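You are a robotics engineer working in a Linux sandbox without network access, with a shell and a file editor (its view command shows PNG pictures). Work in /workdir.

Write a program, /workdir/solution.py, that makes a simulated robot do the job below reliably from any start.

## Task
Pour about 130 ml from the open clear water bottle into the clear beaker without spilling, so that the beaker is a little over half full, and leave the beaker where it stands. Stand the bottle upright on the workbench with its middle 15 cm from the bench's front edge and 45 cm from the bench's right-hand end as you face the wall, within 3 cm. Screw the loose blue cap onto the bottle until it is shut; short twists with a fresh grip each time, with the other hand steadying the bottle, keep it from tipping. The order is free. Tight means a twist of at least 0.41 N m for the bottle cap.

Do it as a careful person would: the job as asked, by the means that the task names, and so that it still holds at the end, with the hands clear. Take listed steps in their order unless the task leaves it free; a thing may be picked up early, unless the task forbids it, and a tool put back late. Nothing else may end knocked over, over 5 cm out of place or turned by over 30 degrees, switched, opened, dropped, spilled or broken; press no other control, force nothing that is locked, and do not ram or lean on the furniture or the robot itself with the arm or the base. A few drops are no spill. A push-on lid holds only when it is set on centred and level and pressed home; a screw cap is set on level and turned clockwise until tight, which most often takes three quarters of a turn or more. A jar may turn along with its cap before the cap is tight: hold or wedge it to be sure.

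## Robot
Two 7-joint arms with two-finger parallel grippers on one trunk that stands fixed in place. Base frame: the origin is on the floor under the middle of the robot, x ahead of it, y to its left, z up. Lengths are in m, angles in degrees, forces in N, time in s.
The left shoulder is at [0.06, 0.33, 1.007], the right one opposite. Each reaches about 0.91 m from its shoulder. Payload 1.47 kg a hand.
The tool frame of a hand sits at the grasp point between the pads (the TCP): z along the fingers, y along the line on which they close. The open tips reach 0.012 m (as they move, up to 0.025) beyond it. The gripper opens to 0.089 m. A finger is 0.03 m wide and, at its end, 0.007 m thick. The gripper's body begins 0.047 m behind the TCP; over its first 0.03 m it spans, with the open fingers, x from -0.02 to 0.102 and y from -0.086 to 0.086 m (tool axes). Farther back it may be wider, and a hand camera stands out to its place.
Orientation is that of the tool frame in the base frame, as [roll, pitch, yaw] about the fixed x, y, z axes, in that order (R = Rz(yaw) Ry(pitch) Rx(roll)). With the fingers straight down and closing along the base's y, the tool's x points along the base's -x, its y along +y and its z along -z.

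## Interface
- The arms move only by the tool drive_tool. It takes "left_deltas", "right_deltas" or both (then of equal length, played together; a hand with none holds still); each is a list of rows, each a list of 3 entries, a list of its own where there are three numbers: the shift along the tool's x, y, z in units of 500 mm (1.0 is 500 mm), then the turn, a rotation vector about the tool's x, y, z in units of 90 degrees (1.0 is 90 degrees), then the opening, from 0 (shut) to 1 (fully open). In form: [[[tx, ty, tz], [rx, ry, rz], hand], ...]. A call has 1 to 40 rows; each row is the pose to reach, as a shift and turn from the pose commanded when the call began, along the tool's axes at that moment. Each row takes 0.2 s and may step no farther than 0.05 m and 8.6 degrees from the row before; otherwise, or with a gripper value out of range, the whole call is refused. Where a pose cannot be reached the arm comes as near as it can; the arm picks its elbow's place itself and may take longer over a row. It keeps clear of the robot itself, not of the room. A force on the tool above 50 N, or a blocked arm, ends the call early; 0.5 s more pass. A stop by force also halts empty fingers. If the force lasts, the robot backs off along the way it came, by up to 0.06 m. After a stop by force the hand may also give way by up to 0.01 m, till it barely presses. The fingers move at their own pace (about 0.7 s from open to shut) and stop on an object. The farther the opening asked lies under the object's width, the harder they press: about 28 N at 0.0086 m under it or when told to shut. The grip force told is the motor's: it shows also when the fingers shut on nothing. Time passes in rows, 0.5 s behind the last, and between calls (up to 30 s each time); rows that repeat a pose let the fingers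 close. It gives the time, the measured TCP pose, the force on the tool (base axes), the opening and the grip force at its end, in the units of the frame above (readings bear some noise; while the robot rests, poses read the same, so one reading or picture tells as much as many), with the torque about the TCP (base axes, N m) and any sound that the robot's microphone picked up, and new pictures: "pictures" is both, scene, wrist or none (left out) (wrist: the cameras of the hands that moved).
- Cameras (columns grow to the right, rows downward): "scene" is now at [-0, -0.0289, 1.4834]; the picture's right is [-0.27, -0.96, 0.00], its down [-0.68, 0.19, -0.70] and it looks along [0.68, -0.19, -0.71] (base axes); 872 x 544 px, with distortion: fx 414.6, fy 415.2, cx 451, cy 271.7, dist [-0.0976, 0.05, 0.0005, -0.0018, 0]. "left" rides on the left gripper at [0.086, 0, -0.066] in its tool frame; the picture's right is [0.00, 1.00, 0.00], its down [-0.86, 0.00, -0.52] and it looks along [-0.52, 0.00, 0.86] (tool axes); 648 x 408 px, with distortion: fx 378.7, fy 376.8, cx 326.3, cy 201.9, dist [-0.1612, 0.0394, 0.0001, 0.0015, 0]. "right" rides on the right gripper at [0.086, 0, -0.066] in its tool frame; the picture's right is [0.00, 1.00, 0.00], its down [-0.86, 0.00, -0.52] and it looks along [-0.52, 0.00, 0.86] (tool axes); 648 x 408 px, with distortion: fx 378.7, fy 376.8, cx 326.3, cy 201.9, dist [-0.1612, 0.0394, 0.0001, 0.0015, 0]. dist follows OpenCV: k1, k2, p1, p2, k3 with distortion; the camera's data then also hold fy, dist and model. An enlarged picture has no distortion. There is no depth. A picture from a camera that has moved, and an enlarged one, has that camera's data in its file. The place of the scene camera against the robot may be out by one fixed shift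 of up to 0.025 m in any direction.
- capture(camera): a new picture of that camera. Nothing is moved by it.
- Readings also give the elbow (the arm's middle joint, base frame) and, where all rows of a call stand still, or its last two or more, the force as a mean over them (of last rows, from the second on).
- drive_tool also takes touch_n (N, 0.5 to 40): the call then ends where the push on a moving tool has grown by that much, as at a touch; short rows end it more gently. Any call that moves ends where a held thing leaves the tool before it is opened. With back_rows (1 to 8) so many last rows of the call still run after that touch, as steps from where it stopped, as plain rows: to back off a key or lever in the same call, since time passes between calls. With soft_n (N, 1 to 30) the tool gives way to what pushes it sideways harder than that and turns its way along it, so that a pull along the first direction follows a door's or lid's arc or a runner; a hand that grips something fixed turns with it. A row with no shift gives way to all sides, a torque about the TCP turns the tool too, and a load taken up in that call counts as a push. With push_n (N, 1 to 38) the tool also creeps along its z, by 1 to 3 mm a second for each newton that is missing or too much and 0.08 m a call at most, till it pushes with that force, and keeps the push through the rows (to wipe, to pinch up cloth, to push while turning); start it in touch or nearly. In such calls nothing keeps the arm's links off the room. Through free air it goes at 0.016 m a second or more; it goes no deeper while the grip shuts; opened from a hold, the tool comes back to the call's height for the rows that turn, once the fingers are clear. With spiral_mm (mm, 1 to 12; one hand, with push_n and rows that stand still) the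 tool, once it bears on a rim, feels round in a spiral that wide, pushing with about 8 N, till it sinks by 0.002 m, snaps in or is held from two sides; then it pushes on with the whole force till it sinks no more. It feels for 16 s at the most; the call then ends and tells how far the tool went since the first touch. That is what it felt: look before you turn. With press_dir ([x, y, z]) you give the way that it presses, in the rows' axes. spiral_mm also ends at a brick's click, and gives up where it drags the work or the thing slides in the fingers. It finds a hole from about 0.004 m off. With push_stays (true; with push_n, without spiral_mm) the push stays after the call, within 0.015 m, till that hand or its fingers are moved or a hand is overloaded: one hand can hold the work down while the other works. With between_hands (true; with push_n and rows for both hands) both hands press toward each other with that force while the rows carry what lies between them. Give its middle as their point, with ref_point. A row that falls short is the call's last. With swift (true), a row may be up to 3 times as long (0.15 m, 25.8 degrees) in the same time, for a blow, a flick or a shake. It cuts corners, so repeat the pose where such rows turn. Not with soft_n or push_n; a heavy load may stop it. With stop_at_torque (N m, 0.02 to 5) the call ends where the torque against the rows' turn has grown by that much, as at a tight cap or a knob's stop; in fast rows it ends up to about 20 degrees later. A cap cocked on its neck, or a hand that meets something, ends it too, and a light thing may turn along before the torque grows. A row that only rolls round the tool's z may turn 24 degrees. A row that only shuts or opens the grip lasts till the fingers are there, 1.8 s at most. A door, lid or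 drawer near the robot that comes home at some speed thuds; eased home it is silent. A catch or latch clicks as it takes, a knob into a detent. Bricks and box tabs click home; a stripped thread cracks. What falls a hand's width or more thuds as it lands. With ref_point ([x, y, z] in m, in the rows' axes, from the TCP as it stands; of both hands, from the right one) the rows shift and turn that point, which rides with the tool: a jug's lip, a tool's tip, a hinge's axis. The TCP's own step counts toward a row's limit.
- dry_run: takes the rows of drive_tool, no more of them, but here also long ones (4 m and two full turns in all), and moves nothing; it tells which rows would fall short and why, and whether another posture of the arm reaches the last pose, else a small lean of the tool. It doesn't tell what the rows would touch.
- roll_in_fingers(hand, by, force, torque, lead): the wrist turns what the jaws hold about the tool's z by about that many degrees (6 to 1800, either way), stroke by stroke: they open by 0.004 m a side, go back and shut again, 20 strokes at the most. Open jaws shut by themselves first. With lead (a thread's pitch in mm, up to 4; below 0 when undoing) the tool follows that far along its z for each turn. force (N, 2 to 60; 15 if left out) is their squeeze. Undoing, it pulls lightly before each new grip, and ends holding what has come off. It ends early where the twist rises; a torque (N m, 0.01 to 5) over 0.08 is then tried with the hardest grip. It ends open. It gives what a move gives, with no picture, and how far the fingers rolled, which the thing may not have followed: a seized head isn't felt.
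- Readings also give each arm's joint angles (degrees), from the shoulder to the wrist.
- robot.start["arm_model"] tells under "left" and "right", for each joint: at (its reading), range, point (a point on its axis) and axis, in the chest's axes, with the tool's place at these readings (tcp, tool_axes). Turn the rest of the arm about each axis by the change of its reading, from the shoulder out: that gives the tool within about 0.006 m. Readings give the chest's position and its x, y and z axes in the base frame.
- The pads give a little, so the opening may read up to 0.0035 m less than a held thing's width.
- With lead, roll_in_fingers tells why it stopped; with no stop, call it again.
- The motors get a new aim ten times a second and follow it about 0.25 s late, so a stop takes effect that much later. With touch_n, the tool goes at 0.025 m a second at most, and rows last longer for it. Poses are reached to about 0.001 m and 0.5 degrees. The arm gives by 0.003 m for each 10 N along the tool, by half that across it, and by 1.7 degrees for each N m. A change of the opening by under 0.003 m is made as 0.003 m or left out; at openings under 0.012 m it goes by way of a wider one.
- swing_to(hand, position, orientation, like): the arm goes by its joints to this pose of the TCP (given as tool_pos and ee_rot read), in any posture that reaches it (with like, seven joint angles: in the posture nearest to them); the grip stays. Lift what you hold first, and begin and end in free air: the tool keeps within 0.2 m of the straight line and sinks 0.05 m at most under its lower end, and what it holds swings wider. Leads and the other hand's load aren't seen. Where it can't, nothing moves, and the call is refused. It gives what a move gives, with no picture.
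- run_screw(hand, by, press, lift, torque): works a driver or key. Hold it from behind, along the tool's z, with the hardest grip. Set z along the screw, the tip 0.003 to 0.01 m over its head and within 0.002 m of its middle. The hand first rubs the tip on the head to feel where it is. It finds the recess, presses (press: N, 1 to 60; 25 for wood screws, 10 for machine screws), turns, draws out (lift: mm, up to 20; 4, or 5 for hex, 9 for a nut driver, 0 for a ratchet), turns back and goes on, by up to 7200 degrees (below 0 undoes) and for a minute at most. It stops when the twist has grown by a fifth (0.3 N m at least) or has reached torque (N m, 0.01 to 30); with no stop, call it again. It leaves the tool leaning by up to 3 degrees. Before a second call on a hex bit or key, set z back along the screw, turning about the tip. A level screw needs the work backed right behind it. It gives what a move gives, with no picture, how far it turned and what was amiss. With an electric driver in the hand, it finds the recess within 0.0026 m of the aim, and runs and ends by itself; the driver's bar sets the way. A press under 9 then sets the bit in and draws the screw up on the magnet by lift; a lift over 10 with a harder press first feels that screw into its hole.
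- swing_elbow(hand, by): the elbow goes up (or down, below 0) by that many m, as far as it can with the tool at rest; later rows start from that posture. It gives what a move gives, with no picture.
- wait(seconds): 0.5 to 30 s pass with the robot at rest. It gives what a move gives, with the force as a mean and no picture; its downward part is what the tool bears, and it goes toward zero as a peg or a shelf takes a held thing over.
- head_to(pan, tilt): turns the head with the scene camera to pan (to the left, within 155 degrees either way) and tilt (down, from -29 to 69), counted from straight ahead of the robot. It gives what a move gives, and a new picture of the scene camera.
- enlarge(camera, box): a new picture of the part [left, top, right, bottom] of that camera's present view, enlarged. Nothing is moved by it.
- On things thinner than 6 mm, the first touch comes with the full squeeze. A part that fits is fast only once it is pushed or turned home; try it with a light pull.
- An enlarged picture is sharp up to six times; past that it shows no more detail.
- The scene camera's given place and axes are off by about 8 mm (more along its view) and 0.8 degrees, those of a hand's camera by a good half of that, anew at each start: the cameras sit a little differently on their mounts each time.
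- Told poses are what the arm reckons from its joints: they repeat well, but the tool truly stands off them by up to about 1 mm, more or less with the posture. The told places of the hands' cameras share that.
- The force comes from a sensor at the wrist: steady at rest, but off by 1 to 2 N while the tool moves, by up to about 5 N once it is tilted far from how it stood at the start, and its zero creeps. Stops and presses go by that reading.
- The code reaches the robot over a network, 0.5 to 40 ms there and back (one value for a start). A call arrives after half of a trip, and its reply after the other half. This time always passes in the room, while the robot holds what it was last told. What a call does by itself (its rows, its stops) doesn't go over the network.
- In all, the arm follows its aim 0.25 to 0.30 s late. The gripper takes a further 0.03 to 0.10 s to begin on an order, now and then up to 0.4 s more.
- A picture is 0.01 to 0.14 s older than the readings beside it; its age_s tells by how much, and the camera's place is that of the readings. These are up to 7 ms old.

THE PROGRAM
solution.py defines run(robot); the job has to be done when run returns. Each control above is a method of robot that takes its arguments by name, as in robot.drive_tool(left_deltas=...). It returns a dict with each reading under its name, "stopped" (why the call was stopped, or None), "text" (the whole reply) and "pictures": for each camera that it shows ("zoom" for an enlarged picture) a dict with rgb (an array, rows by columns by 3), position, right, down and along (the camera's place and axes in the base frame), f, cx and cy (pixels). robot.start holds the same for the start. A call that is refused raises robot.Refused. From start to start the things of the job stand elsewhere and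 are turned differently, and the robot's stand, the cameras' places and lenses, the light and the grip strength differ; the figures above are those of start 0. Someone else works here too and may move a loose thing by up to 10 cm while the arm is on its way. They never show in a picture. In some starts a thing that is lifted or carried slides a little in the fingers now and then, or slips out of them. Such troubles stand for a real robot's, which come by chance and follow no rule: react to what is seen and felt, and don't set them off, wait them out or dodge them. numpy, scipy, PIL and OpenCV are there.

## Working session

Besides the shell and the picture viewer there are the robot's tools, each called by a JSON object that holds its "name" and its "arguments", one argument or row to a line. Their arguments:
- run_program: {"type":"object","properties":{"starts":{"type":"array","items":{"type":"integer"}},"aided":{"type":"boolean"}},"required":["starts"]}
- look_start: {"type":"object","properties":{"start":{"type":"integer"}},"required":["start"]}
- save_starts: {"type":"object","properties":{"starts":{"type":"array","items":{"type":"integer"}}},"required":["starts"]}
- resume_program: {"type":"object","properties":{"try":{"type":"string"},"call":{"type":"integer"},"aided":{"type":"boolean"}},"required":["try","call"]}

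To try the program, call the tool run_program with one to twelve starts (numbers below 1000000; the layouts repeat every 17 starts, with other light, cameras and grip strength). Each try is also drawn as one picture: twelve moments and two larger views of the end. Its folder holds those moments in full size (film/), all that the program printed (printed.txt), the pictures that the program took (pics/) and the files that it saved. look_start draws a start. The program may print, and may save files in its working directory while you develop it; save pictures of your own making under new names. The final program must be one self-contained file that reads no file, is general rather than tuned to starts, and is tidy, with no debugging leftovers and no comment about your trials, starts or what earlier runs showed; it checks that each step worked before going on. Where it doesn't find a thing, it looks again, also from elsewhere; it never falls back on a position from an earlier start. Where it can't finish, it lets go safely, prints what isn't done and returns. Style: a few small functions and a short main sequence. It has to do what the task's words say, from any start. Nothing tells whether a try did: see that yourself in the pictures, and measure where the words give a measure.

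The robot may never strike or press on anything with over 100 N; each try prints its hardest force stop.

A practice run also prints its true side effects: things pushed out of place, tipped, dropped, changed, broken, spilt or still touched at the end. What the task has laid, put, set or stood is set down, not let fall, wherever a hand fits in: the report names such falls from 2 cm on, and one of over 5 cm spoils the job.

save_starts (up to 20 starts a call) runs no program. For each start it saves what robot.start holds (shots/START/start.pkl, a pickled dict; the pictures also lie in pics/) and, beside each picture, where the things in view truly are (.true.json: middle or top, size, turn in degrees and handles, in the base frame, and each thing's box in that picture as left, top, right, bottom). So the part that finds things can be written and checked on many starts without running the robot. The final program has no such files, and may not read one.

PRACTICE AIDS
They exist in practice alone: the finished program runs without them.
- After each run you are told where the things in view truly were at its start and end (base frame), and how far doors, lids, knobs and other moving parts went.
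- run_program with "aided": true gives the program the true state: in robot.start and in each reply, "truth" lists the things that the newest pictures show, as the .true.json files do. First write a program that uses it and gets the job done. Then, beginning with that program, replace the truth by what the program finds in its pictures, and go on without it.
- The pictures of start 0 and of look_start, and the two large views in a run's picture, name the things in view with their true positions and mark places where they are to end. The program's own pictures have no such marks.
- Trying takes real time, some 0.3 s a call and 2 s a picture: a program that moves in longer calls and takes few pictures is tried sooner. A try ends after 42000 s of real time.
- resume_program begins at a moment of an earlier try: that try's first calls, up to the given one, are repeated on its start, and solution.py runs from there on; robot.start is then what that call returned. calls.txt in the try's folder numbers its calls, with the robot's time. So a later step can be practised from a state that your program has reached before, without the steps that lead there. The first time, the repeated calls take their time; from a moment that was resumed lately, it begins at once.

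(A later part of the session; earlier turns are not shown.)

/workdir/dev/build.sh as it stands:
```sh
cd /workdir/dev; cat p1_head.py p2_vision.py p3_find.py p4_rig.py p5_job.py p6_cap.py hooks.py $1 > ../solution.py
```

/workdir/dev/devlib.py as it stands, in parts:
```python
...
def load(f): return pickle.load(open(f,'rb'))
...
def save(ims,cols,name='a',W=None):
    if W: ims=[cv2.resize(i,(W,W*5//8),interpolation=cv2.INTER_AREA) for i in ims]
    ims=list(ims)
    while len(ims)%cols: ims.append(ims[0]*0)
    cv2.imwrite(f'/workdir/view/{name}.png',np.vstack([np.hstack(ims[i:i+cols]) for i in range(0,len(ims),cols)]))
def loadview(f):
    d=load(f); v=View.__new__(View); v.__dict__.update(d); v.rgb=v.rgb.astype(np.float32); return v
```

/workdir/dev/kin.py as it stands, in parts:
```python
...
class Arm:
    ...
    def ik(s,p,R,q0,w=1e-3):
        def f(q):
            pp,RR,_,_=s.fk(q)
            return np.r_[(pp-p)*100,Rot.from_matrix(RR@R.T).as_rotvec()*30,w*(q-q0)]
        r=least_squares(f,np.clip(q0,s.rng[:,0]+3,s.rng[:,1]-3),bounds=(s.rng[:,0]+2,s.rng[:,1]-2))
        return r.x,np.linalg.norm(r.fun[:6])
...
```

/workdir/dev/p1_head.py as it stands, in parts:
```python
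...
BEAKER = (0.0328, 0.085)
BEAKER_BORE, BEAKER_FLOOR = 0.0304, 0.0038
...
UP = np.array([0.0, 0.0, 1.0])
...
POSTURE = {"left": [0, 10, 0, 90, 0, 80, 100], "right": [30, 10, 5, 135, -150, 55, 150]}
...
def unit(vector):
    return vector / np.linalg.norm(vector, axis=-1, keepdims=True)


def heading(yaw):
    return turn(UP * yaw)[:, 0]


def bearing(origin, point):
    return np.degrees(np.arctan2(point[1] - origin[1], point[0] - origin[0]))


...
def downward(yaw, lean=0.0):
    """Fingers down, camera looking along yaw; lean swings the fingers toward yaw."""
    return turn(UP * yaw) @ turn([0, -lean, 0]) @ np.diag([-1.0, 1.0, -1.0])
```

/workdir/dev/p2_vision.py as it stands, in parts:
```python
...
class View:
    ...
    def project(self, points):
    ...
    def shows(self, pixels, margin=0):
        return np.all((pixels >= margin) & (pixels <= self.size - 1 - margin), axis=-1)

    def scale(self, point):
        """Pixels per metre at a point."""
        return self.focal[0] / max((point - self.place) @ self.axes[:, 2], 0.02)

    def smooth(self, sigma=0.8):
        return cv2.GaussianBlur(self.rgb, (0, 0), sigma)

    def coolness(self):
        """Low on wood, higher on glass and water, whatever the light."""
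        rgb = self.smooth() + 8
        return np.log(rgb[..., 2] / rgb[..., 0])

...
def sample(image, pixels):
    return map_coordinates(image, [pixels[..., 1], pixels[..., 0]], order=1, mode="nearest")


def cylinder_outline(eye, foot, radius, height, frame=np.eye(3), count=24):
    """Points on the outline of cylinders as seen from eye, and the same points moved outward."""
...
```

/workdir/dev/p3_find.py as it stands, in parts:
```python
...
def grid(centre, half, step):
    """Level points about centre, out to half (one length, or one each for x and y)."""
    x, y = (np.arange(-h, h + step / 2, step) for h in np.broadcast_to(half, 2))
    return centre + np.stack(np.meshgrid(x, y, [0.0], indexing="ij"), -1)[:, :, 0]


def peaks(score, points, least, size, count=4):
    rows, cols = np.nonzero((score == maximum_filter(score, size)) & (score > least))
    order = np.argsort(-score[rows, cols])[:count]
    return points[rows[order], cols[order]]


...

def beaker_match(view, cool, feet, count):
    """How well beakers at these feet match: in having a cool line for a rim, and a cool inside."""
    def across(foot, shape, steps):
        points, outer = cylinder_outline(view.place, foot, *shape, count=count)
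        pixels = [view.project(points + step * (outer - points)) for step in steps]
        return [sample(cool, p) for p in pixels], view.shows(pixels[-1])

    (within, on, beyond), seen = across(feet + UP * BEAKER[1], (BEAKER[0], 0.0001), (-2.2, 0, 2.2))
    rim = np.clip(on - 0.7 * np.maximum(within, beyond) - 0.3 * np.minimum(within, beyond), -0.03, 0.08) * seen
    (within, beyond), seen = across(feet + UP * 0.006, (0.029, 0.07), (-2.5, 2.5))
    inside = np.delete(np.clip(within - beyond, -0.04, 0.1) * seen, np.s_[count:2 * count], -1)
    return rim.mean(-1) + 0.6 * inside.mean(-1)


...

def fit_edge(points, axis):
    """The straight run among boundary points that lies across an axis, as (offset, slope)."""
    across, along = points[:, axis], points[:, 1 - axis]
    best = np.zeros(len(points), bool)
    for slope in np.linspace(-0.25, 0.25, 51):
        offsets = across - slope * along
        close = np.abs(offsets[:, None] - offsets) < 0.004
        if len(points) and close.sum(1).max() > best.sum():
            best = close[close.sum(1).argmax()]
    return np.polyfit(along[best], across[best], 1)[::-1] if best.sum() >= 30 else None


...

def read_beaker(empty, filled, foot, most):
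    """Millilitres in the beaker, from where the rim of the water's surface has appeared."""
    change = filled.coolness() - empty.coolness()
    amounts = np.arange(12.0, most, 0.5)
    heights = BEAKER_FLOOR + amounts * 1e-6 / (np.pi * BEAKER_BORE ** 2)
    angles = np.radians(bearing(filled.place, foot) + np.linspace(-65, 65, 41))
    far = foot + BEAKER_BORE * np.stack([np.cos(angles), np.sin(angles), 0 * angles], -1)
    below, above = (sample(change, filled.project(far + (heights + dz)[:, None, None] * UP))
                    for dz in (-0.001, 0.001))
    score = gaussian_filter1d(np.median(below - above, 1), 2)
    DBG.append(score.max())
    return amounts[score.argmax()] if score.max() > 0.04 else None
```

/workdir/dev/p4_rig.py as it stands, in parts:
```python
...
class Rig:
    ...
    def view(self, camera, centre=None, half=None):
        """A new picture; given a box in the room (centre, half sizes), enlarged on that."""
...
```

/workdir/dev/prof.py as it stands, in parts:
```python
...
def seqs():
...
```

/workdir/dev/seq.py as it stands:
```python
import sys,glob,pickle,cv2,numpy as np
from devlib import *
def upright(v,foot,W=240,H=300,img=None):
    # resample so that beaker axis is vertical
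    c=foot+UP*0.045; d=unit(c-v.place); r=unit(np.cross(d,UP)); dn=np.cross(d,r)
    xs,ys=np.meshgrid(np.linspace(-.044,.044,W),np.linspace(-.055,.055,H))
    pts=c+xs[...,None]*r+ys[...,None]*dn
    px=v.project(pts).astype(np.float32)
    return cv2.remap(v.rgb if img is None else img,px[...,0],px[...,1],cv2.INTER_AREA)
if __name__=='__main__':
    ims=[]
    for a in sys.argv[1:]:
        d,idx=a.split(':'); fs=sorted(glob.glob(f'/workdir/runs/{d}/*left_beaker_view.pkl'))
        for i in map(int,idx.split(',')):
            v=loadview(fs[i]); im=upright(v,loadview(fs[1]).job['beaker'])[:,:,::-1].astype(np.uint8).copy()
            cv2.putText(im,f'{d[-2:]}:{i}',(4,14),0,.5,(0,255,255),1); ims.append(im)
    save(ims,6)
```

View /workdir/view/a.png

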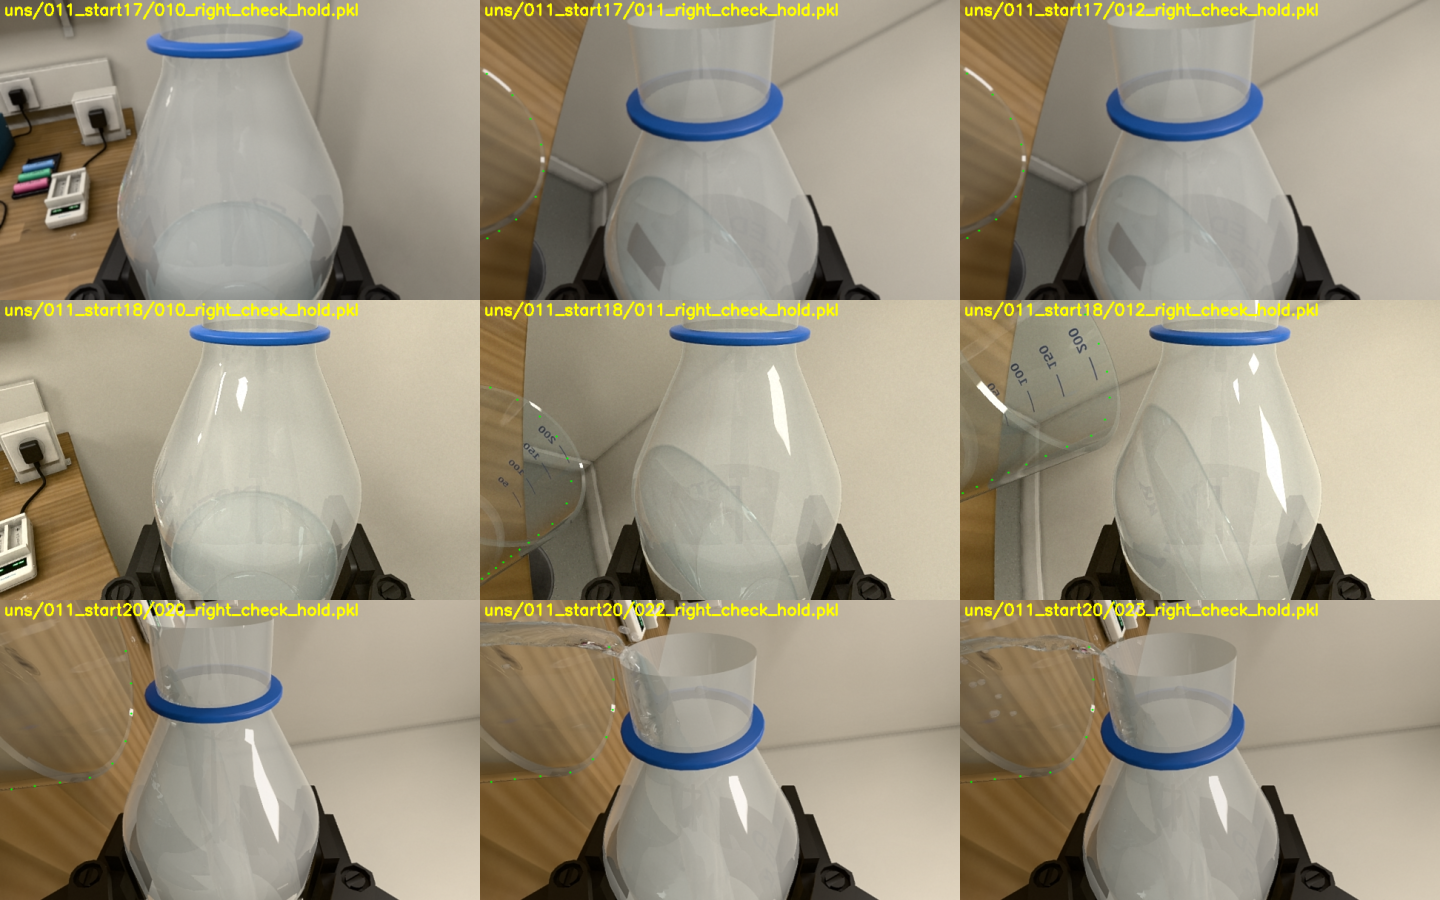

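```bash
cd /workdir/dev; grep -n -E 'RAISED|ATTEMPT|STOP|watch_beaker|SOUND' ../runs/011_start21/log.txt | cut -c1-200 | head -30; cat kin.py; grep -E 'find_beaker' ../runs/011_start*/log.txt | awk -F'/' '{print $3,$4}' | cut -c5-90 | sed 's/log.txt//' | awk '{c[$1]++; if(c[$1]<=5) print}'; ls ../shots | tr '\n' ' '
```

```text
18:#9 watch_beaker None   t55.1 [ 738.4   68.9 1080.2] q[6, 44, 15, 46, 15, 74, 123] g0.0888
290:ATTEMPT FAILED pour only about 97 ml are in the beaker
292:   STOP drive_tool 220.1 stopped in row 28 (right hand): the force on the tool changed by as much as was asked; the commanded pose now lies on the row's line, as far along as the tool got
293:   STOP drive_tool 221.3 stopped in row 3 (right hand): the force on the tool changed by as much as was asked; the commanded pose now lies on the row's line, as far along as the tool got
303:#195 watch_beaker None   t268.3 [ 749.9   61.4 1077.8] q[10, 57, 14, 22, 13, 84, 125] g0.0888
479:ATTEMPT FAILED pour the left hand did not reach its pose
480:   STOP drive_tool 374.6 stopped in row 28 (left hand): the force on the tool passed its limit at 52 N (the readings are from after the stop) (hand on the other arm); the commanded pose is now th
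481:carry RAISED Failed('the right hand was stopped in row 28 (left hand): the force on the tool passed its limit at 52 N (the readings are from after the stop) (hand on the other arm); the commanded 
485:#315 watch_beaker None   t386.6 [ 746.4   67.1 1079.8] q[5, 49, 22, 37, 8, 77, 125] g0.0888
661:ATTEMPT FAILED pour the left hand did not reach its pose
663:   STOP drive_tool 506.8 stopped in row 28 (right hand): the force on the tool changed by as much as was asked; the commanded pose now lies on the row's line, as far along as the tool got
664:   STOP drive_tool 507.8 stopped in row 3 (right hand): the force on the tool changed by as much as was asked; the commanded pose now lies on the row's line, as far along as the tool got
674:#437 watch_beaker None   t553.9 [ 749.    63.7 1078.7] q[5, 53, 28, 31, 2, 80, 127] g0.0888
859:ATTEMPT FAILED pour the left hand did not reach its pose
861:   STOP drive_tool 678.5 stopped in row 29 (right hand): the force on the tool changed by as much as was asked; the commanded pose now lies on the row's line, as far along as the tool got
862:   STOP drive_tool 679.6 stopped in row 3 (right hand): the force on the tool changed by as much as was asked; the commanded pose now lies on the row's line, as far along as the tool got
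872:#565 watch_beaker None   t726.4 [ 745.8   66.2 1078.5] q[3, 50, 27, 38, 4, 76, 126] g0.0888
979:ATTEMPT FAILED pour only about 97 ml are in the beaker
981:   STOP drive_tool 815.0 stopped in row 28 (right hand): the force on the tool changed by as much as was asked; the commanded pose now lies on the row's line, as far along as the tool got
982:   STOP drive_tool 816.2 stopped in row 3 (right hand): the force on the tool changed by as much as was asked; the commanded pose now lies on the row's line, as far along as the tool got
import numpy as np, pickle
from scipy.spatial.transform import Rotation as Rot
from scipy.optimize import least_squares
class Arm:
    def __init__(s, start, hand):
        m=start['arm_model'][hand]
        s.at=np.array(m['at']); s.rng=np.array(m['range'])
        c=np.array(start['chest position']); A=np.array(start['chest axes']).T
        s.pt=np.array(m['point'])@A.T+c; s.ax=np.array(m['axis'])@A.T
        s.ax/=np.linalg.norm(s.ax,axis=1)[:,None]
        s.tcp=A@np.array(m['tcp'])+c; s.R0=Rot.from_matrix(A@np.array(m['tool_axes']).T).as_matrix()
    def fk(s,q):
        R=np.eye(3); t=np.zeros(3); pts=[];axs=[]
        for i in range(7):
            pts.append(R@s.pt[i]+t); axs.append(R@s.ax[i])
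            Ri=Rot.from_rotvec(s.ax[i]*np.radians(q[i]-s.at[i])).as_matrix()
            t=R@(s.pt[i]-Ri@s.pt[i])+t; R=R@Ri
        return R@s.tcp+t, R@s.R0, np.array(pts), np.array(axs)
    def ik(s,p,R,q0,w=1e-3):
        def f(q):
            pp,RR,_,_=s.fk(q)
            return np.r_[(pp-p)*100,Rot.from_matrix(RR@R.T).as_rotvec()*30,w*(q-q0)]
        r=least_squares(f,np.clip(q0,s.rng[:,0]+3,s.rng[:,1]-3),bounds=(s.rng[:,0]+2,s.rng[:,1]-2))
        return r.x,np.linalg.norm(r.fun[:6])
def side(yaw,pitch=0,roll=0):
    B=np.array([[0,0,1],[0,-1,0],[1,0,0.]])
    return Rot.from_euler('z',yaw,degrees=True).as_matrix()@Rot.from_euler('y',pitch,degrees=True).as_matrix()@B@Rot.from_euler('z',roll,degrees=True).as_matrix()
start17 :#3 find_beaker [ 600.8 -235.9  850. ] 0.12 0.05 
start17 :#7 find_beaker None 0.04 0.03 
start17 :#8 find_beaker None 0.03 0.02 
start17 :#9 find_beaker [ 604.4 -209.8  850. ] 0.09 
start17 :#13 find_beaker None  
start18 :#3 find_beaker [ 628.4 -312.2  850. ] 0.09 0.05 
start18 :#7 find_beaker None 0.04 0.03 
start18 :#8 find_beaker None 0.03 0.03 
start18 :#9 find_beaker [ 619.1 -335.9  850. ] 0.07 
start18 :#121 find_beaker None  
start20 :#3 find_beaker [ 599.5 -156.3  850. ] 0.09 0.06 
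start20 :#7 find_beaker None 0.03 0.03 
start20 :#8 find_beaker [ 605.8 -162.2  850. ] 0.09 0.04 
start20 :#9 find_beaker [ 607.2 -162.8  850. ] 0.14 0.08 
start20 :#24 find_beaker None 0.02 0.02 
start21 :#3 find_beaker [ 803.7 -199.4  850. ] 0.10 0.05 
start21 :#7 find_beaker [ 822.9 -179.7  850. ] 0.07 0.04 
start21 :#8 find_beaker [ 822.9 -180.4  850. ] 0.07 0.03 
start21 :#9 find_beaker [ 832.2 -189.7  850. ] 0.06 0.04 
start21 :#193 find_beaker None 0.02 0.02 
start22 :#3 find_beaker [ 680.6 -130.9  850. ] 0.14 0.05 
start22 :#7 find_beaker [ 678.3 -140.6  850. ] 0.09 0.04 
start22 :#8 find_beaker [ 677.3 -141.3  850. ] 0.08 0.03 
start22 :#9 find_beaker [ 681.  -146.3  850. ] 0.13 0.04 
start22 :#50 find_beaker None 0.05 0.03 
start24 :#3 find_beaker [701.5 -96.3 850. ] 0.13 0.06 
start24 :#7 find_beaker None 0.03 0.03 
start24 :#8 find_beaker None 0.03 0.02 
start24 :#9 find_beaker [ 701.8 -111.7  850. ] 0.14 
start24 :#43 find_beaker [ 696.1 -108.4  850. ] 0.06 0.04 
0 1 10 11 12 13 14 15 16 2 3 4 5 6 7 8 9 
```

```bash
cd /workdir/dev; cat > t_bk.py <<'EOF'
from devlib import *
from seq import upright
DBG=[]
ims=[]
for d in ('011_start18','011_start21','011_start17','011_start22'):
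    fs=sorted(glob.glob(f'/workdir/runs/{d}/*left_beaker_view.pkl')); v=loadview(fs[0]); foot=loadview(fs[1]).job['beaker']
    if d=='011_start17': foot=np.array([.6044,-.2098,.85])
    rgb=v.smooth(1.2)+8
    for img,k in ((np.log(rgb[...,2]/rgb[...,0]),None),(np.log(rgb.mean(-1)),None)):
        u=upright(v,foot,img=img.astype(np.float32)); lo,hi=np.percentile(u,[2,98]); print(d,lo,hi)
        ims.append(cv2.applyColorMap((np.clip((u-lo)/(hi-lo),0,1)*255).astype(np.uint8),cv2.COLORMAP_TURBO))
save(ims,4)
EOF
python3 t_bk.py; python3 - <<'EOF'
import json,glob
for s in range(17):
    f=sorted(glob.glob(f'/workdir/shots/{s}/**/*scene*.true.json',recursive=True))[0]; t=json.load(open(f))
    t=t if isinstance(t,list) else t.get('things',t)
    o={}
    for x in t:
        n=x.get('name','')
        if any(k in n for k in('beaker','bottle','cap')): o[n[-10:]]=[round(a,3) for a in (x.get('middle') or x.get('top'))[:2]]
    print(s,o)
EOF
```

```text
011_start18 -0.9221388936042786 -0.05667159870266914
011_start18 4.2282338714599605 4.960497159957886
011_start21 -0.8041592645645141 -0.021086864061653596
011_start21 4.439207105636597 5.091983804702759
011_start17 -0.7530322539806366 -0.04900193333625793
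011_start17 4.354311304092407 4.935812387466431
011_start22 -1.0277682614326478 -0.3638261610269546
011_start22 4.286232194900513 4.863498907089234Traceback (most recent call last):
  File "<stdin>", line 8, in <module>
TypeError: 'NoneType' object is not subscriptable
```

View /workdir/view/a.png

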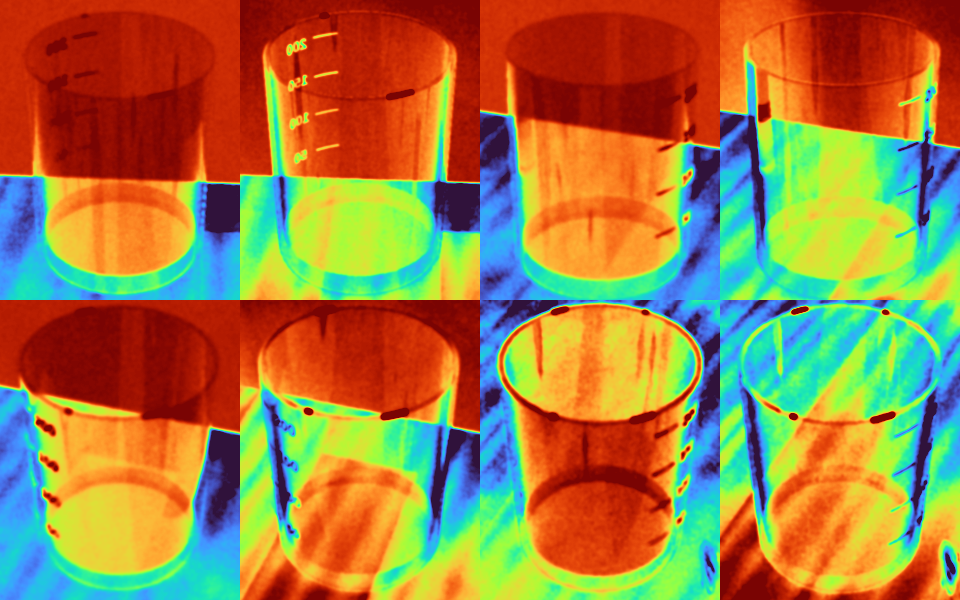

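```bash
cd /workdir/dev; f=$(ls ../shots/0/pics/*scene*.true.json | head -1); head -c 900 $f; echo; cat t_find.py | head -40; for d in ../runs/0{06,07,08,09,10,11}_*; do echo -n "$d $(ls $d/*.pkl 2>/dev/null | wc -l); "; done
```

```text
{"time_s": 0.0, "things": [{"name": "water bottle", "centre": [0.599, 0.051, 0.944], "size": [0.066, 0.066, 0.188], "yaw": 29.0, "tilt": 0, "foot_top_z": [0.85, 1.038], "box": [298, 216, 348, 305]}, {"name": "beaker", "centre": [0.607, -0.21, 0.893], "size": [0.068, 0.066, 0.085], "yaw": 145.0, "tilt": 0, "foot_top_z": [0.85, 0.935], "box": [436, 226, 471, 277]}, {"name": "workbench", "centre": [0.95, 0.7, 0.425], "size": [1.98, 0.8, 0.85], "yaw": -90.0, "tilt": 0, "foot_top_z": [0.0, 0.85], "box": [-3, 125, 496, 435]}]}
from devlib import *
import devlib
np.set_printoptions(precision=1)
DBG=devlib.DBG=[]
def e(a,b): return 'NONE' if a is None else '(%.0f %.0f %.0f)'%tuple((a-b)*1000)
def dbg():
    s=' '.join('%.0f'%(x*1000) for x in sorted(DBG)[::-1][:2]); DBG.clear(); return '['+s+']'
for d in sorted(glob.glob('/workdir/runs/006_*')):
    V={os.path.basename(f)[:-4].split('_')[2]:loadview(f) for f in glob.glob(d+'/*.pkl')}
    if not V: continue
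    T=V['all'].truth; o=[d[-2:]]; t=time.time()
    c=find_corner(V['all'],np.array([0.7,-0.15,.85]),(0.4,0.6)); o+=['C',e(c and c[0],T['corner'])]; c0=c[0] if c else T['corner']
    c=find_corner(V['corner'],c0+[.1,.1,0],(0.25,0.3)); o+=[e(c and c[0],T['corner']),c and round(c[1][0]*450,1)]
    b=find_bottle(V['areaR'],c0+[.17,.22,0],(.17,.22),0.01); o+=['B',e(b,T['bottle'])]
    o+=['K',e(find_beaker(V['areaR'],c0+[.17,.22,0],(.17,.22),b),T['beaker']),dbg()]
    for k in('beaker','watch','b1'):
        if k in V: o+=[e(find_beaker(V[k],T['beaker']+[.01,.01,0],0.12,T['bottle']),T['beaker']),dbg()]
    print(*o,round(time.time()-t,1))
../runs/006_start17 8; ../runs/006_start18 0; ../runs/006_start21 7; ../runs/006_start22 8; ../runs/006_start23 8; ../runs/006_start24 8; ../runs/006_start25 8; ../runs/006_start28 8; ../runs/006_start31 8; ../runs/007_start18 4; ../runs/007_start21 4; ../runs/007_start25 6; ../runs/008_start20 9; ../runs/008_start25 25; ../runs/009_start20 32; ../runs/009_start25 42; ../runs/010_start20 0; ../runs/011_start17 64; ../runs/011_start18 122; ../runs/011_start20 68; ../runs/011_start21 639; ../runs/011_start22 51; ../runs/011_start24 51; 
```

```bash
cd /workdir/dev; cat > truth.py <<'EOF'
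import json,glob,numpy as np
TRUE={}
for s in range(17):
    o={}
    for f in glob.glob(f'/workdir/shots/{s}/pics/*.true.json'):
        for x in json.load(open(f))['things']:
            n=x['name']; c=np.array([*x['centre'][:2],.85]) if 'centre' in x else None
            if n=='beaker': o['beaker']=c
            elif n=='water bottle': o['bottle']=c
            elif n=='workbench': o['corner']=c-[.4,.99,0]
            elif 'cap' in n: o['cap']=c
    TRUE[s]=o
if __name__=='__main__':
    for s,o in TRUE.items(): print(s,{k:tuple(float(x) for x in v[:2].round(3)) for k,v in o.items()})
EOF
python3 truth.py
cat > t_bk2.py <<'EOF'
from devlib import *
import devlib
from truth import TRUE
devlib.DBG=DBG=[]
def match2(view, maps, feet, count):
    cool,light=maps
    def across(image, foot, shape, steps):
        points, outer = cylinder_outline(view.place, foot, *shape, count=count)
        pixels = [view.project(points + step * (outer - points)) for step in steps]
        return [sample(image, p) for p in pixels], view.shows(pixels[-1])
    (within, on, beyond), seen = across(cool, feet + UP * BEAKER[1], (BEAKER[0], 0.0001), (-2.2, 0, 2.2))
    rim = np.clip(on - 0.7 * np.maximum(within, beyond) - 0.3 * np.minimum(within, beyond), -0.03, 0.08) * seen
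    step=(np.clip(within-beyond,-.03,.05)*seen)[...,count:2*count]
    (within, beyond), seen = across(cool, feet + UP * 0.006, (0.029, 0.07), (-2.5, 2.5))
    inside = np.delete(np.clip(within - beyond, -0.04, 0.1) * seen, np.s_[count:2 * count], -1)
    (within, on, beyond), seen = across(light, feet + UP * 0.01, (BEAKER[0]-0.0025, 0.065), (-4.5,0, 4.5))
    wall=(np.clip(np.minimum(within,beyond)-on,-.04,.08)*seen)[...,2*count:]
    return np.stack([rim.mean(-1),inside.mean(-1),step.mean(-1),wall.mean(-1)],-1)
files=[]
for d in sorted(glob.glob('/workdir/runs/0*_start*')):
    s=int(d.split('start')[1])
    fs=sorted(glob.glob(d+'/*.pkl'))
    pick=[f for f in fs if any(k in f for k in('_areaR','_watch','_b1'))]+[f for f in fs if 'left_beaker_view' in f][:2]+[f for f in fs if '003_scene_findings' in f]+[f for f in fs if 'left_beaker_view' in f][-1:]
    files+=[(s,f) for f in pick]
out=[]
for s,f in files:
    v=loadview(f); T=TRUE[s%17].get('beaker')
    if T is None: continue
    sc=v.scale(T); cool=v.coolness(); light=np.log(v.smooth().mean(-1)+8)
    maps=[cv2.GaussianBlur(m,(0,0),0.0005*sc) for m in (cool,light)]
    feet=grid(T,.13 if 'beaker_view' not in f else .045,.002)
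    out.append((s,f,T,feet,match2(v,maps,feet,12).astype(np.float32)))
pickle.dump(out,open('/tmp/bk.pkl','wb')); print(len(out))
EOF
time python3 t_bk2.py
cat > t_bk3.py <<'EOF'
import pickle,numpy as np,os
from truth import TRUE
out=pickle.load(open('/tmp/bk.pkl','rb'))
for s,f,T,feet,m in out:
    o=[]
    for w in ([1,.6,0,0],[1,.6,.4,.4],[1,.6,.4,.8]):
        sc=m@np.array(w); near=np.linalg.norm(feet-T,axis=-1)<.036
        i=np.unravel_index(np.argmax(np.where(near,sc,-1)),sc.shape); p=feet[i]
        far=np.linalg.norm(feet-p,axis=-1)>.02
        o.append('%3.0f/%3.0f (%3.0f %3.0f)'%(sc[i]*1e3,sc[far].max()*1e3,*((p-T)[:2]*1e3)))
    print(f.split('/')[-2][2:].replace('start',''),os.path.basename(f)[:14].ljust(14),' | '.join(o),(m[i]*1e3).round())
EOF
python3 t_bk3.py
```

```text
0 {'bottle': (0.599, 0.051), 'beaker': (0.607, -0.21), 'corner': (0.55, -0.29)}
1 {'bottle': (0.593, -0.046), 'beaker': (0.62, -0.341), 'corner': (0.5, -0.39), 'cap': (0.64, 0.18)}
2 {'bottle': (0.682, 0.008), 'beaker': (0.647, -0.109), 'corner': (0.55, -0.34)}
3 {'bottle': (0.612, -0.022), 'beaker': (0.608, -0.163), 'corner': (0.55, -0.39)}
4 {'bottle': (0.637, 0.009), 'beaker': (0.827, -0.184), 'corner': (0.6, -0.29)}
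5 {'bottle': (0.676, -0.047), 'beaker': (0.679, -0.143), 'corner': (0.5, -0.34), 'cap': (0.64, 0.23)}
6 {'bottle': (0.673, 0.037), 'beaker': (0.651, -0.269), 'corner': (0.55, -0.34)}
7 {'bottle': (0.769, 0.007), 'beaker': (0.7, -0.11), 'corner': (0.6, -0.29)}
8 {'bottle': (0.711, 0.081), 'beaker': (0.597, 0.008), 'corner': (0.55, -0.29)}
9 {'bottle': (0.548, 0.002), 'beaker': (0.669, -0.281), 'corner': (0.5, -0.34)}
10 {'bottle': (0.577, 0.016), 'beaker': (0.723, -0.22), 'corner': (0.5, -0.29)}
11 {'bottle': (0.648, -0.049), 'beaker': (0.762, -0.151), 'corner': (0.55, -0.34)}
12 {'bottle': (0.592, -0.069), 'beaker': (0.603, -0.229), 'corner': (0.55, -0.39)}
13 {'bottle': (0.613, -0.03), 'beaker': (0.75, -0.158), 'corner': (0.55, -0.34), 'cap': (0.69, 0.23)}
14 {'bottle': (0.612, 0.031), 'beaker': (0.583, -0.072), 'corner': (0.5, -0.29)}
15 {'bottle': (0.728, 0.005), 'beaker': (0.633, -0.193), 'corner': (0.55, -0.34)}
16 {'bottle': (0.663, 0.074), 'beaker': (0.633, -0.19), 'corner': (0.55, -0.29)}
65
6_17 002_scene_area 118/ 38 ( -2 -26) | 163/ 60 ( -2 -26) | 195/ 78 ( -2 -26) [67. 85. 35. 79.]
6_17 006_right_b1.p  46/ 30 (  0  -2) |  59/ 38 (  0  -2) |  73/ 54 (  2  -2) [ 6. 57.  4. 40.]
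6_17 008_left_watch  66/ 28 ( -4   0) | 110/ 35 ( -4   0) | 142/ 44 ( -4   0) [12. 91. 30. 80.]
6_21 002_scene_area  88/ 44 (-20 -18) | 122/ 62 (-20 -20) | 151/ 91 (-20 -20) [ 19. 100.  36.  72.]
6_21 006_right_b1.p  61/ 33 ( -4   4) |  94/ 50 ( -4   4) | 116/ 70 ( -2   4) [-3. 85. 31. 69.]
6_22 002_scene_area 129/ 58 (  2  12) | 179/ 68 (  2  12) | 211/ 95 (  2  12) [ 69. 100.  46.  80.]
6_22 006_right_b1.p 115/ 65 ( -2   2) | 135/ 73 ( -2   2) | 149/ 76 ( -2   2) [61. 90. 17. 35.]
6_22 008_left_watch  75/ 64 (  2  -4) | 103/ 66 (  2  -4) | 117/ 60 (  2  -4) [45. 50. 34. 35.]
6_23 002_scene_area 100/ 33 (-18  -6) | 137/ 59 (-18  -6) | 169/ 86 (-18  -6) [61. 66. 11. 80.]
6_23 006_right_b1.p   7/ 20 (-10  30) |   7/ 26 (-10  28) |   7/ 25 (-10  28) [ 0. 11.  0.  1.]
6_23 008_left_watch  65/ 37 ( -2   2) | 105/ 40 (  0   0) | 135/ 56 (  0   0) [ 3. 96. 33. 76.]
6_24 002_scene_area 124/ 56 (  0  14) | 172/ 67 (  0  14) | 204/ 95 (  0  14) [ 64. 100.  39.  80.]
6_24 006_right_b1.p  42/ 58 ( -4   2) |  51/ 60 ( -4   2) |  50/ 66 ( -6   2) [19. 22. 24. 11.]
6_24 008_left_watch 103/ 56 (  4  -4) | 136/ 55 (  4  -4) | 166/ 62 (  4  -4) [ 43. 100.   6.  76.]
6_25 002_scene_area 111/ 60 ( 10  20) | 151/ 64 ( 10  20) | 179/ 86 ( 10  20) [53. 95. 30. 70.]
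6_25 006_right_b1.p  13/ 51 (  0   0) |  21/ 51 (  0   0) |  21/ 58 (  0   0) [13.  0. 20.  0.]
6_25 008_left_watch 119/ 61 (  2  -2) | 165/ 51 (  2  -2) | 196/ 53 (  2  -2) [65. 90. 36. 78.]
6_28 002_scene_area 104/ 54 ( -8   4) | 141/ 64 ( -8   4) | 172/ 89 ( -8   4) [ 44. 100.  15.  78.]
6_28 006_right_b1.p  87/ 62 ( -2  -2) | 130/ 59 ( -2  -2) | 161/ 60 ( -2  -2) [29. 97. 31. 77.]
6_28 008_left_watch 120/ 73 (  0   0) | 164/ 74 (  0   0) | 196/ 61 (  0   0) [ 60. 100.  30.  80.]
6_31 002_scene_area  95/ 60 ( -8  10) | 147/ 68 ( -8  10) | 179/ 98 ( -8  10) [37. 97. 49. 80.]
6_31 006_right_b1.p  57/ 58 ( -2   0) |  87/ 58 ( -2   0) | 103/ 61 ( -2   0) [32. 41. 34. 40.]
6_31 008_left_watch 131/ 57 ( -2   0) | 179/ 56 ( -2   0) | 211/ 61 ( -2   0) [ 71. 100.  42.  80.]
7_18 004_right_b1.p  29/ 25 (  0  -2) |  42/ 30 (  0  -2) |  56/ 45 ( -8   6) [ 0. 45.  0. 37.]
7_21 004_right_b1.p  58/ 41 ( -6   4) |  93/ 51 ( -6   4) | 121/ 72 ( -4   4) [ 2. 80. 33. 72.]
7_25 006_right_b1.p   5/ 54 ( 18 -28) |   6/ 54 ( 16   8) |   6/ 53 ( 16   8) [3. 0. 8. 0.]
8_20 003_scene_find  86/ 37 (-10   6) | 113/ 50 ( -6   4) | 141/ 73 ( -8   6) [ 22. 100.  -0.  74.]
8_25 010_left_beake 130/ 37 (  1   1) | 178/ 48 (  1   1) | 210/ 59 (  1   1) [73. 94. 40. 80.]
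8_25 014_left_beake 125/ 44 (  1  -1) | 169/ 48 (  1  -1) | 201/ 56 (  1  -1) [ 65. 100.  32.  80.]
8_25 003_scene_find 122/ 66 ( 10  20) | 163/ 70 ( 10  20) | 194/ 93 ( 10  20) [ 62. 100.  23.  79.]
8_25 024_left_beake 121/ 43 (  1   1) | 158/ 56 (  1   1) | 184/ 67 (  1   1) [ 61. 100.  30.  64.]
9_20 014_left_watch  11/ 39 (-20 -26) |  19/ 38 (-26   2) |  16/ 46 (-30 -10) [10. -1.  4.  6.]
9_20 025_left_watch  11/ 39 (-18  12) |  22/ 36 (-26   2) |  17/ 45 (-26   0) [  7.   4.  41. -11.]
9_20 013_left_beake  27/ 24 (-27 -21) |  27/ 31 (-29 -13) |  29/ 35 (-31  -7) [12.  2. 11. 13.]
9_20 024_left_beake  29/ 23 (-27 -23) |  25/ 30 (-27 -23) |  29/ 32 (-31  -7) [11.  4. 12. 13.]
9_20 003_scene_find  85/ 37 (-10   6) | 112/ 51 ( -6   4) | 140/ 65 (-10   6) [ 25. 100. -23.  80.]
9_20 024_left_beake  29/ 23 (-27 -23) |  25/ 30 (-27 -23) |  29/ 32 (-31  -7) [11.  4. 12. 13.]
9_25 010_left_beake 132/ 36 (  1   1) | 179/ 47 (  1   1) | 211/ 60 (  1   1) [75. 95. 37. 80.]
9_25 014_left_beake 130/ 38 (  1   1) | 177/ 47 (  1   1) | 209/ 60 (  1   1) [71. 98. 38. 80.]
9_25 003_scene_find 121/ 67 ( 10  20) | 162/ 72 ( 10  20) | 193/ 94 ( 10  20) [ 61. 100.  24.  78.]
9_25 027_left_beake 123/ 44 (  1   1) | 161/ 51 (  1   1) | 187/ 60 (  1   1) [ 63. 100.  30.  65.]
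1_17 009_left_beake  71/ 32 ( -3  -1) | 111/ 35 ( -3  -1) | 136/ 44 ( -3  -1) [14. 95. 34. 63.]
1_17 015_left_beake  87/ 30 ( -1   3) | 127/ 39 ( -1   3) | 153/ 46 ( -1   3) [32. 93. 33. 66.]
1_17 003_scene_find 121/ 38 ( -6 -26) | 167/ 55 ( -6 -26) | 199/ 74 ( -6 -26) [66. 91. 36. 80.]
1_17 054_left_beake  86/ 35 ( -1   3) | 110/ 44 ( -1   3) | 119/ 52 ( -1   3) [27. 98. 38. 22.]
1_18 009_left_beake  62/ 35 ( -1   5) | 103/ 52 ( -1   5) | 128/ 71 ( -1   5) [10. 87. 37. 64.]
1_18 013_left_beake  55/ 35 ( -3   1) |  91/ 52 ( -1   9) | 119/ 69 ( -1   9) [ 0. 81. 36. 69.]
1_18 003_scene_find  75/ 29 (  8  28) | 116/ 47 (  8  28) | 145/ 78 ( 10  28) [18. 84. 32. 80.]
1_18 114_left_beake  55/ 31 ( -3  15) |  81/ 48 ( -3  15) |  91/ 65 ( -3  17) [ 6. 74. 33. 33.]
1_20 009_left_beake 137/ 49 ( -1   1) | 172/ 44 ( -1   1) | 195/ 46 ( -1   1) [ 77. 100.  32.  57.]
1_20 013_left_beake 137/ 42 ( -1   1) | 164/ 40 ( -1   1) | 179/ 50 ( -1   1) [ 77. 100.  32.  36.]
1_20 003_scene_find  85/ 37 (-10   6) | 114/ 50 ( -6   4) | 141/ 74 ( -6   4) [19. 95. 24. 69.]
1_20 061_left_beake 127/ 48 ( -1   1) | 157/ 52 ( -1   1) | 172/ 56 ( -1   1) [ 67. 100.  37.  38.]
1_21 009_left_beake  62/ 46 (  5  -5) |  99/ 64 (  5  -5) | 125/ 88 (  5  -5) [ 8. 89. 30. 64.]
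1_21 013_left_beake  62/ 42 (  3  -1) | 104/ 51 (  3  -1) | 133/ 66 (  3  -1) [ 8. 89. 33. 72.]
1_21 003_scene_find  83/ 41 (-24 -16) | 123/ 59 (-24 -16) | 152/ 86 (-24 -16) [ 23. 100.  28.  72.]
1_21 638_left_beake  65/ 31 (  3  -1) |  80/ 47 (  5  -1) |  90/ 64 (  5  -1) [ 1. 93. 34. 24.]
1_22 009_left_beake 120/ 45 (  1  -3) | 160/ 44 (  1  -3) | 192/ 50 (  1  -3) [66. 89. 23. 78.]
1_22 013_left_beake 129/ 42 (  1  -1) | 177/ 45 (  1  -1) | 206/ 51 (  1  -1) [78. 85. 45. 74.]
1_22 003_scene_find 132/ 54 (  2  12) | 180/ 64 (  2  12) | 212/ 92 (  2  12) [ 72. 100.  41.  80.]
1_22 044_left_beake 131/ 42 (  1  -1) | 168/ 52 (  1  -1) | 185/ 56 (  1  -1) [ 71. 100.  50.  42.]
1_24 009_left_beake 125/ 43 (  1  -1) | 165/ 49 (  1  -1) | 194/ 57 (  1  -1) [65. 99. 27. 73.]
1_24 013_left_beake 137/ 43 (  1  -1) | 185/ 47 (  1  -1) | 217/ 58 (  1  -1) [ 77. 100.  40.  80.]
1_24 003_scene_find 120/ 57 (  2  14) | 165/ 63 (  2  14) | 197/ 88 (  2  14) [ 60. 100.  34.  80.]
1_24 042_left_beake 126/ 37 (  1  -1) | 161/ 38 (  1  -1) | 182/ 46 (  1  -1) [ 66. 100.  35.  52.]
real	0m28.724s
user	0m26.702s
sys	0m1.787s
```

```bash
cd /workdir/dev; cat > t_reach.py <<'EOF'
from devlib import *
from kin import Arm
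st=load('/workdir/shots/0/start.pkl'); A=Arm(st,'left'); print(A.rng.T)
q0=np.array(POSTURE['left'],float)
def reach(z,axes,b):
    q=q0.copy(); last=None
    for d in np.arange(.5,.9,.005):
        q,e=A.ik(np.array([.06,.33,z])+d*heading(b),axes,q)
        if e>.1: return last
        last=(round(float(d),3),q.round().astype(int).tolist())
for z in (.876,.91,.99,1.056,1.07,1.09,1.104):
    print(z,'down',reach(z,downward(-80),-10),' lean25',reach(z,downward(-10,25),-10))
for yaw in (0,-10,-40,-80,-120): print(yaw,A.ik(np.array([.6,.2,1.06]),downward(yaw),q0)[0].round())
EOF
python3 t_reach.py; grep -h -E 'touch left|rolled left|take_cap|seat_cap' ../runs/011_start{17,20,22}/log.txt | cut -c1-170
```

```text
[[-175. -116. -175.   -3. -175.  -95. -175.]
 [ 175.  118.  175.  181.  175.  178.  175.]]
0.876 down (0.715, [10, 69, 2, 24, -2, 87, 110])  lean25 (0.82, [16, 76, -34, 23, 36, 60, 173])
0.91 down (0.705, [9, 61, 3, 33, -3, 86, 111])  lean25 (0.815, [-163, -73, 145, 23, 36, 63, 173])
0.99 down (0.68, [9, 53, 4, 34, -3, 93, 111])  lean25 (0.795, [-158, -63, 136, 32, 43, 68, 170])
1.056 down (0.655, [10, 53, 1, 23, -1, 104, 110])  lean25 (0.775, [-160, -60, 134, 26, 43, 76, 171])
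1.07 down (0.645, [9, 47, 4, 31, -3, 102, 111])  lean25 (0.77, [-162, -59, 139, 23, 38, 78, 173])
1.09 down (0.635, [9, 48, 4, 26, -3, 106, 111])  lean25 (0.76, [-159, -56, 132, 27, 44, 79, 171])
1.104 down (0.625, [9, 44, 4, 31, -3, 106, 111])  lean25 (0.755, [-162, -56, 138, 23, 38, 81, 173])
0 [ 66.  34. -75.  80.  33.  90. 173.]
-10 [ 52.  22. -50.  82.  16.  84. 173.]
-40 [ 13.  16.   1.  82.  -0.  82. 154.]
-80 [ 10.  16.   5.  82.  -1.  82. 114.]
-120 [ 6. 16.  9. 82. -2. 82. 75.]
#56 take_cap None   t189.9 [689.9 277.6 906.4] q[0, 35, 7, 78, -4, 67, 107] g0.0337
touch left t 226.2 [0.6102, 0.1997, 1.0544] q [3, 18, 13, 79, -4, 83, 76] F [0.3, -0.3, 0.4] g 0.0337 stopped in row 2 (left hand): the force on the tool changed by as mu
#58 seat_cap None   t226.2 [ 610.2  199.7 1054.4] q[3, 18, 13, 79, -4, 83, 76] g0.0337
rolled left t 254.0 [0.6114, 0.2004, 1.0535] q [-1, 18, 18, 80, -6, 82, -12] F [0.1, 0.2, -0.1] g 0.0504 the twist at the wrist rose to the torque asked for
#63 take_cap None   t193.3 [690.5 177.7 906. ] q[5, 40, 13, 72, -9, 70, 118] g0.0336
touch left t 231.0 [0.6081, 0.2012, 1.0521] q [-2, 18, 19, 81, -6, 82, 77] F [-0.1, -0.1, 0.6] g 0.0333 stopped in row 2 (left hand): the force on the tool changed by as 
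#65 seat_cap None   t231.0 [ 608.1  201.2 1052.1] q[-2, 18, 19, 81, -6, 82, 77] g0.0333
rolled left t 259.2 [0.6098, 0.2028, 1.053] q [-5, 18, 23, 81, -7, 81, -12] F [-0.4, 0.5, 0.2] g 0.0506 the twist at the wrist rose to the torque asked for
#46 take_cap None   t124.8 [640.7 228.1 906. ] q[1, 26, 11, 92, -5, 62, 113] g0.0335
touch left t 162.0 [0.5532, 0.1994, 1.0538] q [0, 6, 15, 96, -1, 78, 76] F [-0.1, 0.0, 0.5] g 0.0335 stopped in row 2 (left hand): the force on the tool changed by as muc
#48 seat_cap None   t162.0 [ 553.2  199.4 1053.8] q[0, 6, 15, 96, -1, 78, 76] g0.0335
rolled left t 190.2 [0.5548, 0.2008, 1.0538] q [0, 6, 15, 96, -2, 78, -13] F [0.1, 0.0, -0.3] g 0.0504 the twist at the wrist rose to the torque asked for
```

```bash
cd /workdir/dev; cp -r /workdir/dev /workdir/dev_v011; python3 - <<'EOF'
s=open('p3_find.py').read()
i=s.index('def read_beaker')
s=s[:i]+'''def read_beaker(before, now, foot, least):
    """Millilitres in the beaker, if a surface shows above least that was not there before.

    The surface's near edge is a dark line, and beyond its far edge the picture has not changed.
    """
    amounts = np.arange(max(least, 15.0), 200.0, 0.5)
    middles = foot + (BEAKER_FLOOR + amounts * 1e-6 / (np.pi * BEAKER_BORE ** 2))[:, None, None] * UP
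    arc = np.array([heading(bearing(now.place, foot) + angle) for angle in np.linspace(-60, 60, 41)]) * BEAKER_BORE
    beside = np.outer([-0.041, -0.038, 0.038, 0.041], np.cross(unit(arc[20]), UP)) + middles[::10]
    steps = np.array([-0.001, 0.001])[:, None, None, None] * UP
    near, far, light = ([view.colours(points) for view in (before, now)]
                        for points in (middles - arc + steps, middles + arc + 1.5 * steps, beside))
    old_line, line = (np.median((below - above).mean(-1), -1) for below, above in near)
    exposure = np.median(light[1] - light[0], (0, 1))
    below, above = np.median(np.linalg.norm(far[1] - far[0] - exposure, axis=-1), -1).clip(0, 0.2)
    score = gaussian_filter1d(np.minimum(line, 0.15) - old_line.clip(0, 0.15) + below - above, 4)
    DBG.append(score.max())
    return amounts[score.argmax()] if score.max() > 0.07 else None
'''
i=s.index('def beaker_match'); j=s.index('def fit_edge')
s=s[:i]+'''def beaker_match(view, cool, light, feet, count):
    """How well beakers at these feet match: a cool line for a rim, a cool inside, and dark walls."""
    def across(image, rise, shape, steps):
        points, outer = cylinder_outline(view.place, feet + UP * rise, *shape, count=count)
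        pixels = [view.project(points + step * (outer - points)) for step in steps]
        return [sample(image, p) * view.shows(pixels[-1]) for p in pixels]

    within, on, beyond = across(cool, BEAKER[1], (BEAKER[0], 0.0001), (-2.2, 0, 2.2))
    rim = np.clip(on - 0.7 * np.maximum(within, beyond) - 0.3 * np.minimum(within, beyond), -0.03, 0.08)
    mouth = np.clip(within - beyond, -0.03, 0.05)[..., count:2 * count]
    within, beyond = across(cool, 0.006, (0.029, 0.07), (-2.5, 2.5))
    inside = np.delete(np.clip(within - beyond, -0.04, 0.1), np.s_[count:2 * count], -1)
    within, on, beyond = across(light, 0.01, (BEAKER_BORE, 0.065), (-4.5, 0, 4.5))
    walls = np.clip(np.minimum(within, beyond) - on, -0.04, 0.08)[..., 2 * count:]
    return rim.mean(-1) + 0.4 * mouth.mean(-1) + 0.6 * inside.mean(-1) + 0.4 * walls.mean(-1)


def find_beaker(view, centre, half, bottle=None):
    """The beaker's foot: glass is less warm in colour than what lies behind it."""
    images = view.coolness(), np.log(view.smooth().mean(2) + 8)
    feet = grid(centre, half, 0.003)
    score = beaker_match(view, *(cv2.GaussianBlur(i, (0, 0), 0.0007 * view.scale(centre)) for i in images), feet, 10)
    if bottle is not None:
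        body = view.project(bottle + np.linspace(0.02, 0.16, 15)[:, None] * UP)
        gap = np.linalg.norm(view.project(feet + UP * 0.04)[:, :, None] - body, axis=-1).min(-1)
        score[gap < 0.025 * view.scale(bottle)] = 0
    best, found = 0.078, None
    for foot in peaks(score, feet, 0.03, 9, 3):
        for reach, step in ((0.018, 0.001), (0.0015, 0.0003)):
            near = grid(foot, reach, step).reshape(-1, 3)
            match = beaker_match(view, *images, near, 24)
            foot = near[match.argmax()]
        DBG.append(match.max())
        if match.max() > best:
            best, found = match.max(), foot
    return found


'''+s[j:]
open('p3_find.py','w').write(s)
s=open('p2_vision.py').read()
s=s.replace('''    def coolness(self):''','''    def colours(self, points):
        """The logarithms of red, green and blue where the points appear."""
        pixels = self.project(points)
        return np.stack([sample(plane, pixels) for plane in cv2.split(np.log(self.blurred + 8))], -1)

    def coolness(self):''')
s=s.replace("np.log(self.blurred + 8)","np.log(self.smooth(1.5) + 8)")
open('p2_vision.py','w').write(s)
EOF
cat > t_read.py <<'EOF'
from prof import *
import devlib
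D=devlib.DBG=[]
for d,g in seqs().items():
    o=[];p=0;t=time.time()
    for v in g[1:]:
        l=read_beaker(g[0],v,g[-1].job['beaker'],p-10); o.append('%s(%.0f)'%('-' if l is None else '%.0f'%l,D[-1]*100)); p=l or p
    print(d[-7:],' '.join(o),'%.2fs'%((time.time()-t)/len(g)))
EOF
python3 t_read.py
```

```text
start17 -(1) -(0) -(1) -(1) 29(9) 39(20) 49(28) 69(23) 84(27) 99(28) 108(23) 114(20) 120(25) 124(22) 126(22) 116(12) 136(22) 138(18) 0.02s
start18 -(1) -(0) -(1) -(0) -(1) -(0) -(1) -(1) -(0) -(1) -(1) -(4) -(1) 16(12) 21(12) 35(19) 42(19) 60(28) 78(27) 92(23) 102(21) 111(25) 132(29) 148(30) 164(30) 178(30) 187(32) 196(30) 0.03s
start20 -(1) -(1) -(5) 51(8) 53(12) 57(14) 72(16) 84(16) 93(15) 100(15) 106(15) 110(15) 113(15) 114(15) 116(14) 122(15) 0.02s
start21 -(1) -(1) -(1) -(1) -(3) 24(11) 26(21) 40(19) 56(28) 70(22) 90(15) 102(24) 112(21) 118(15) 125(17) 128(17) 134(16) 134(21) 136(18) 141(19) 144(16) 144(10) 148(14) 160(15) 154(18) 155(21) 159(20) 160(17) 0.02s
start22 -(0) -(1) -(1) -(1) -(1) 21(13) 30(21) 46(20) 65(22) 82(24) 97(18) 106(18) 103(15) 118(16) 126(16) 123(14) 0.02s
start24 -(0) -(0) -(0) -(1) -(3) 36(19) 45(23) 59(14) 82(24) 95(22) 108(19) 114(26) 122(15) 126(15) 128(18) 0.02s
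start25 63(21) 130(23) 0.02s
start25 68(23) 114(14) 140(11) 0.02s
```

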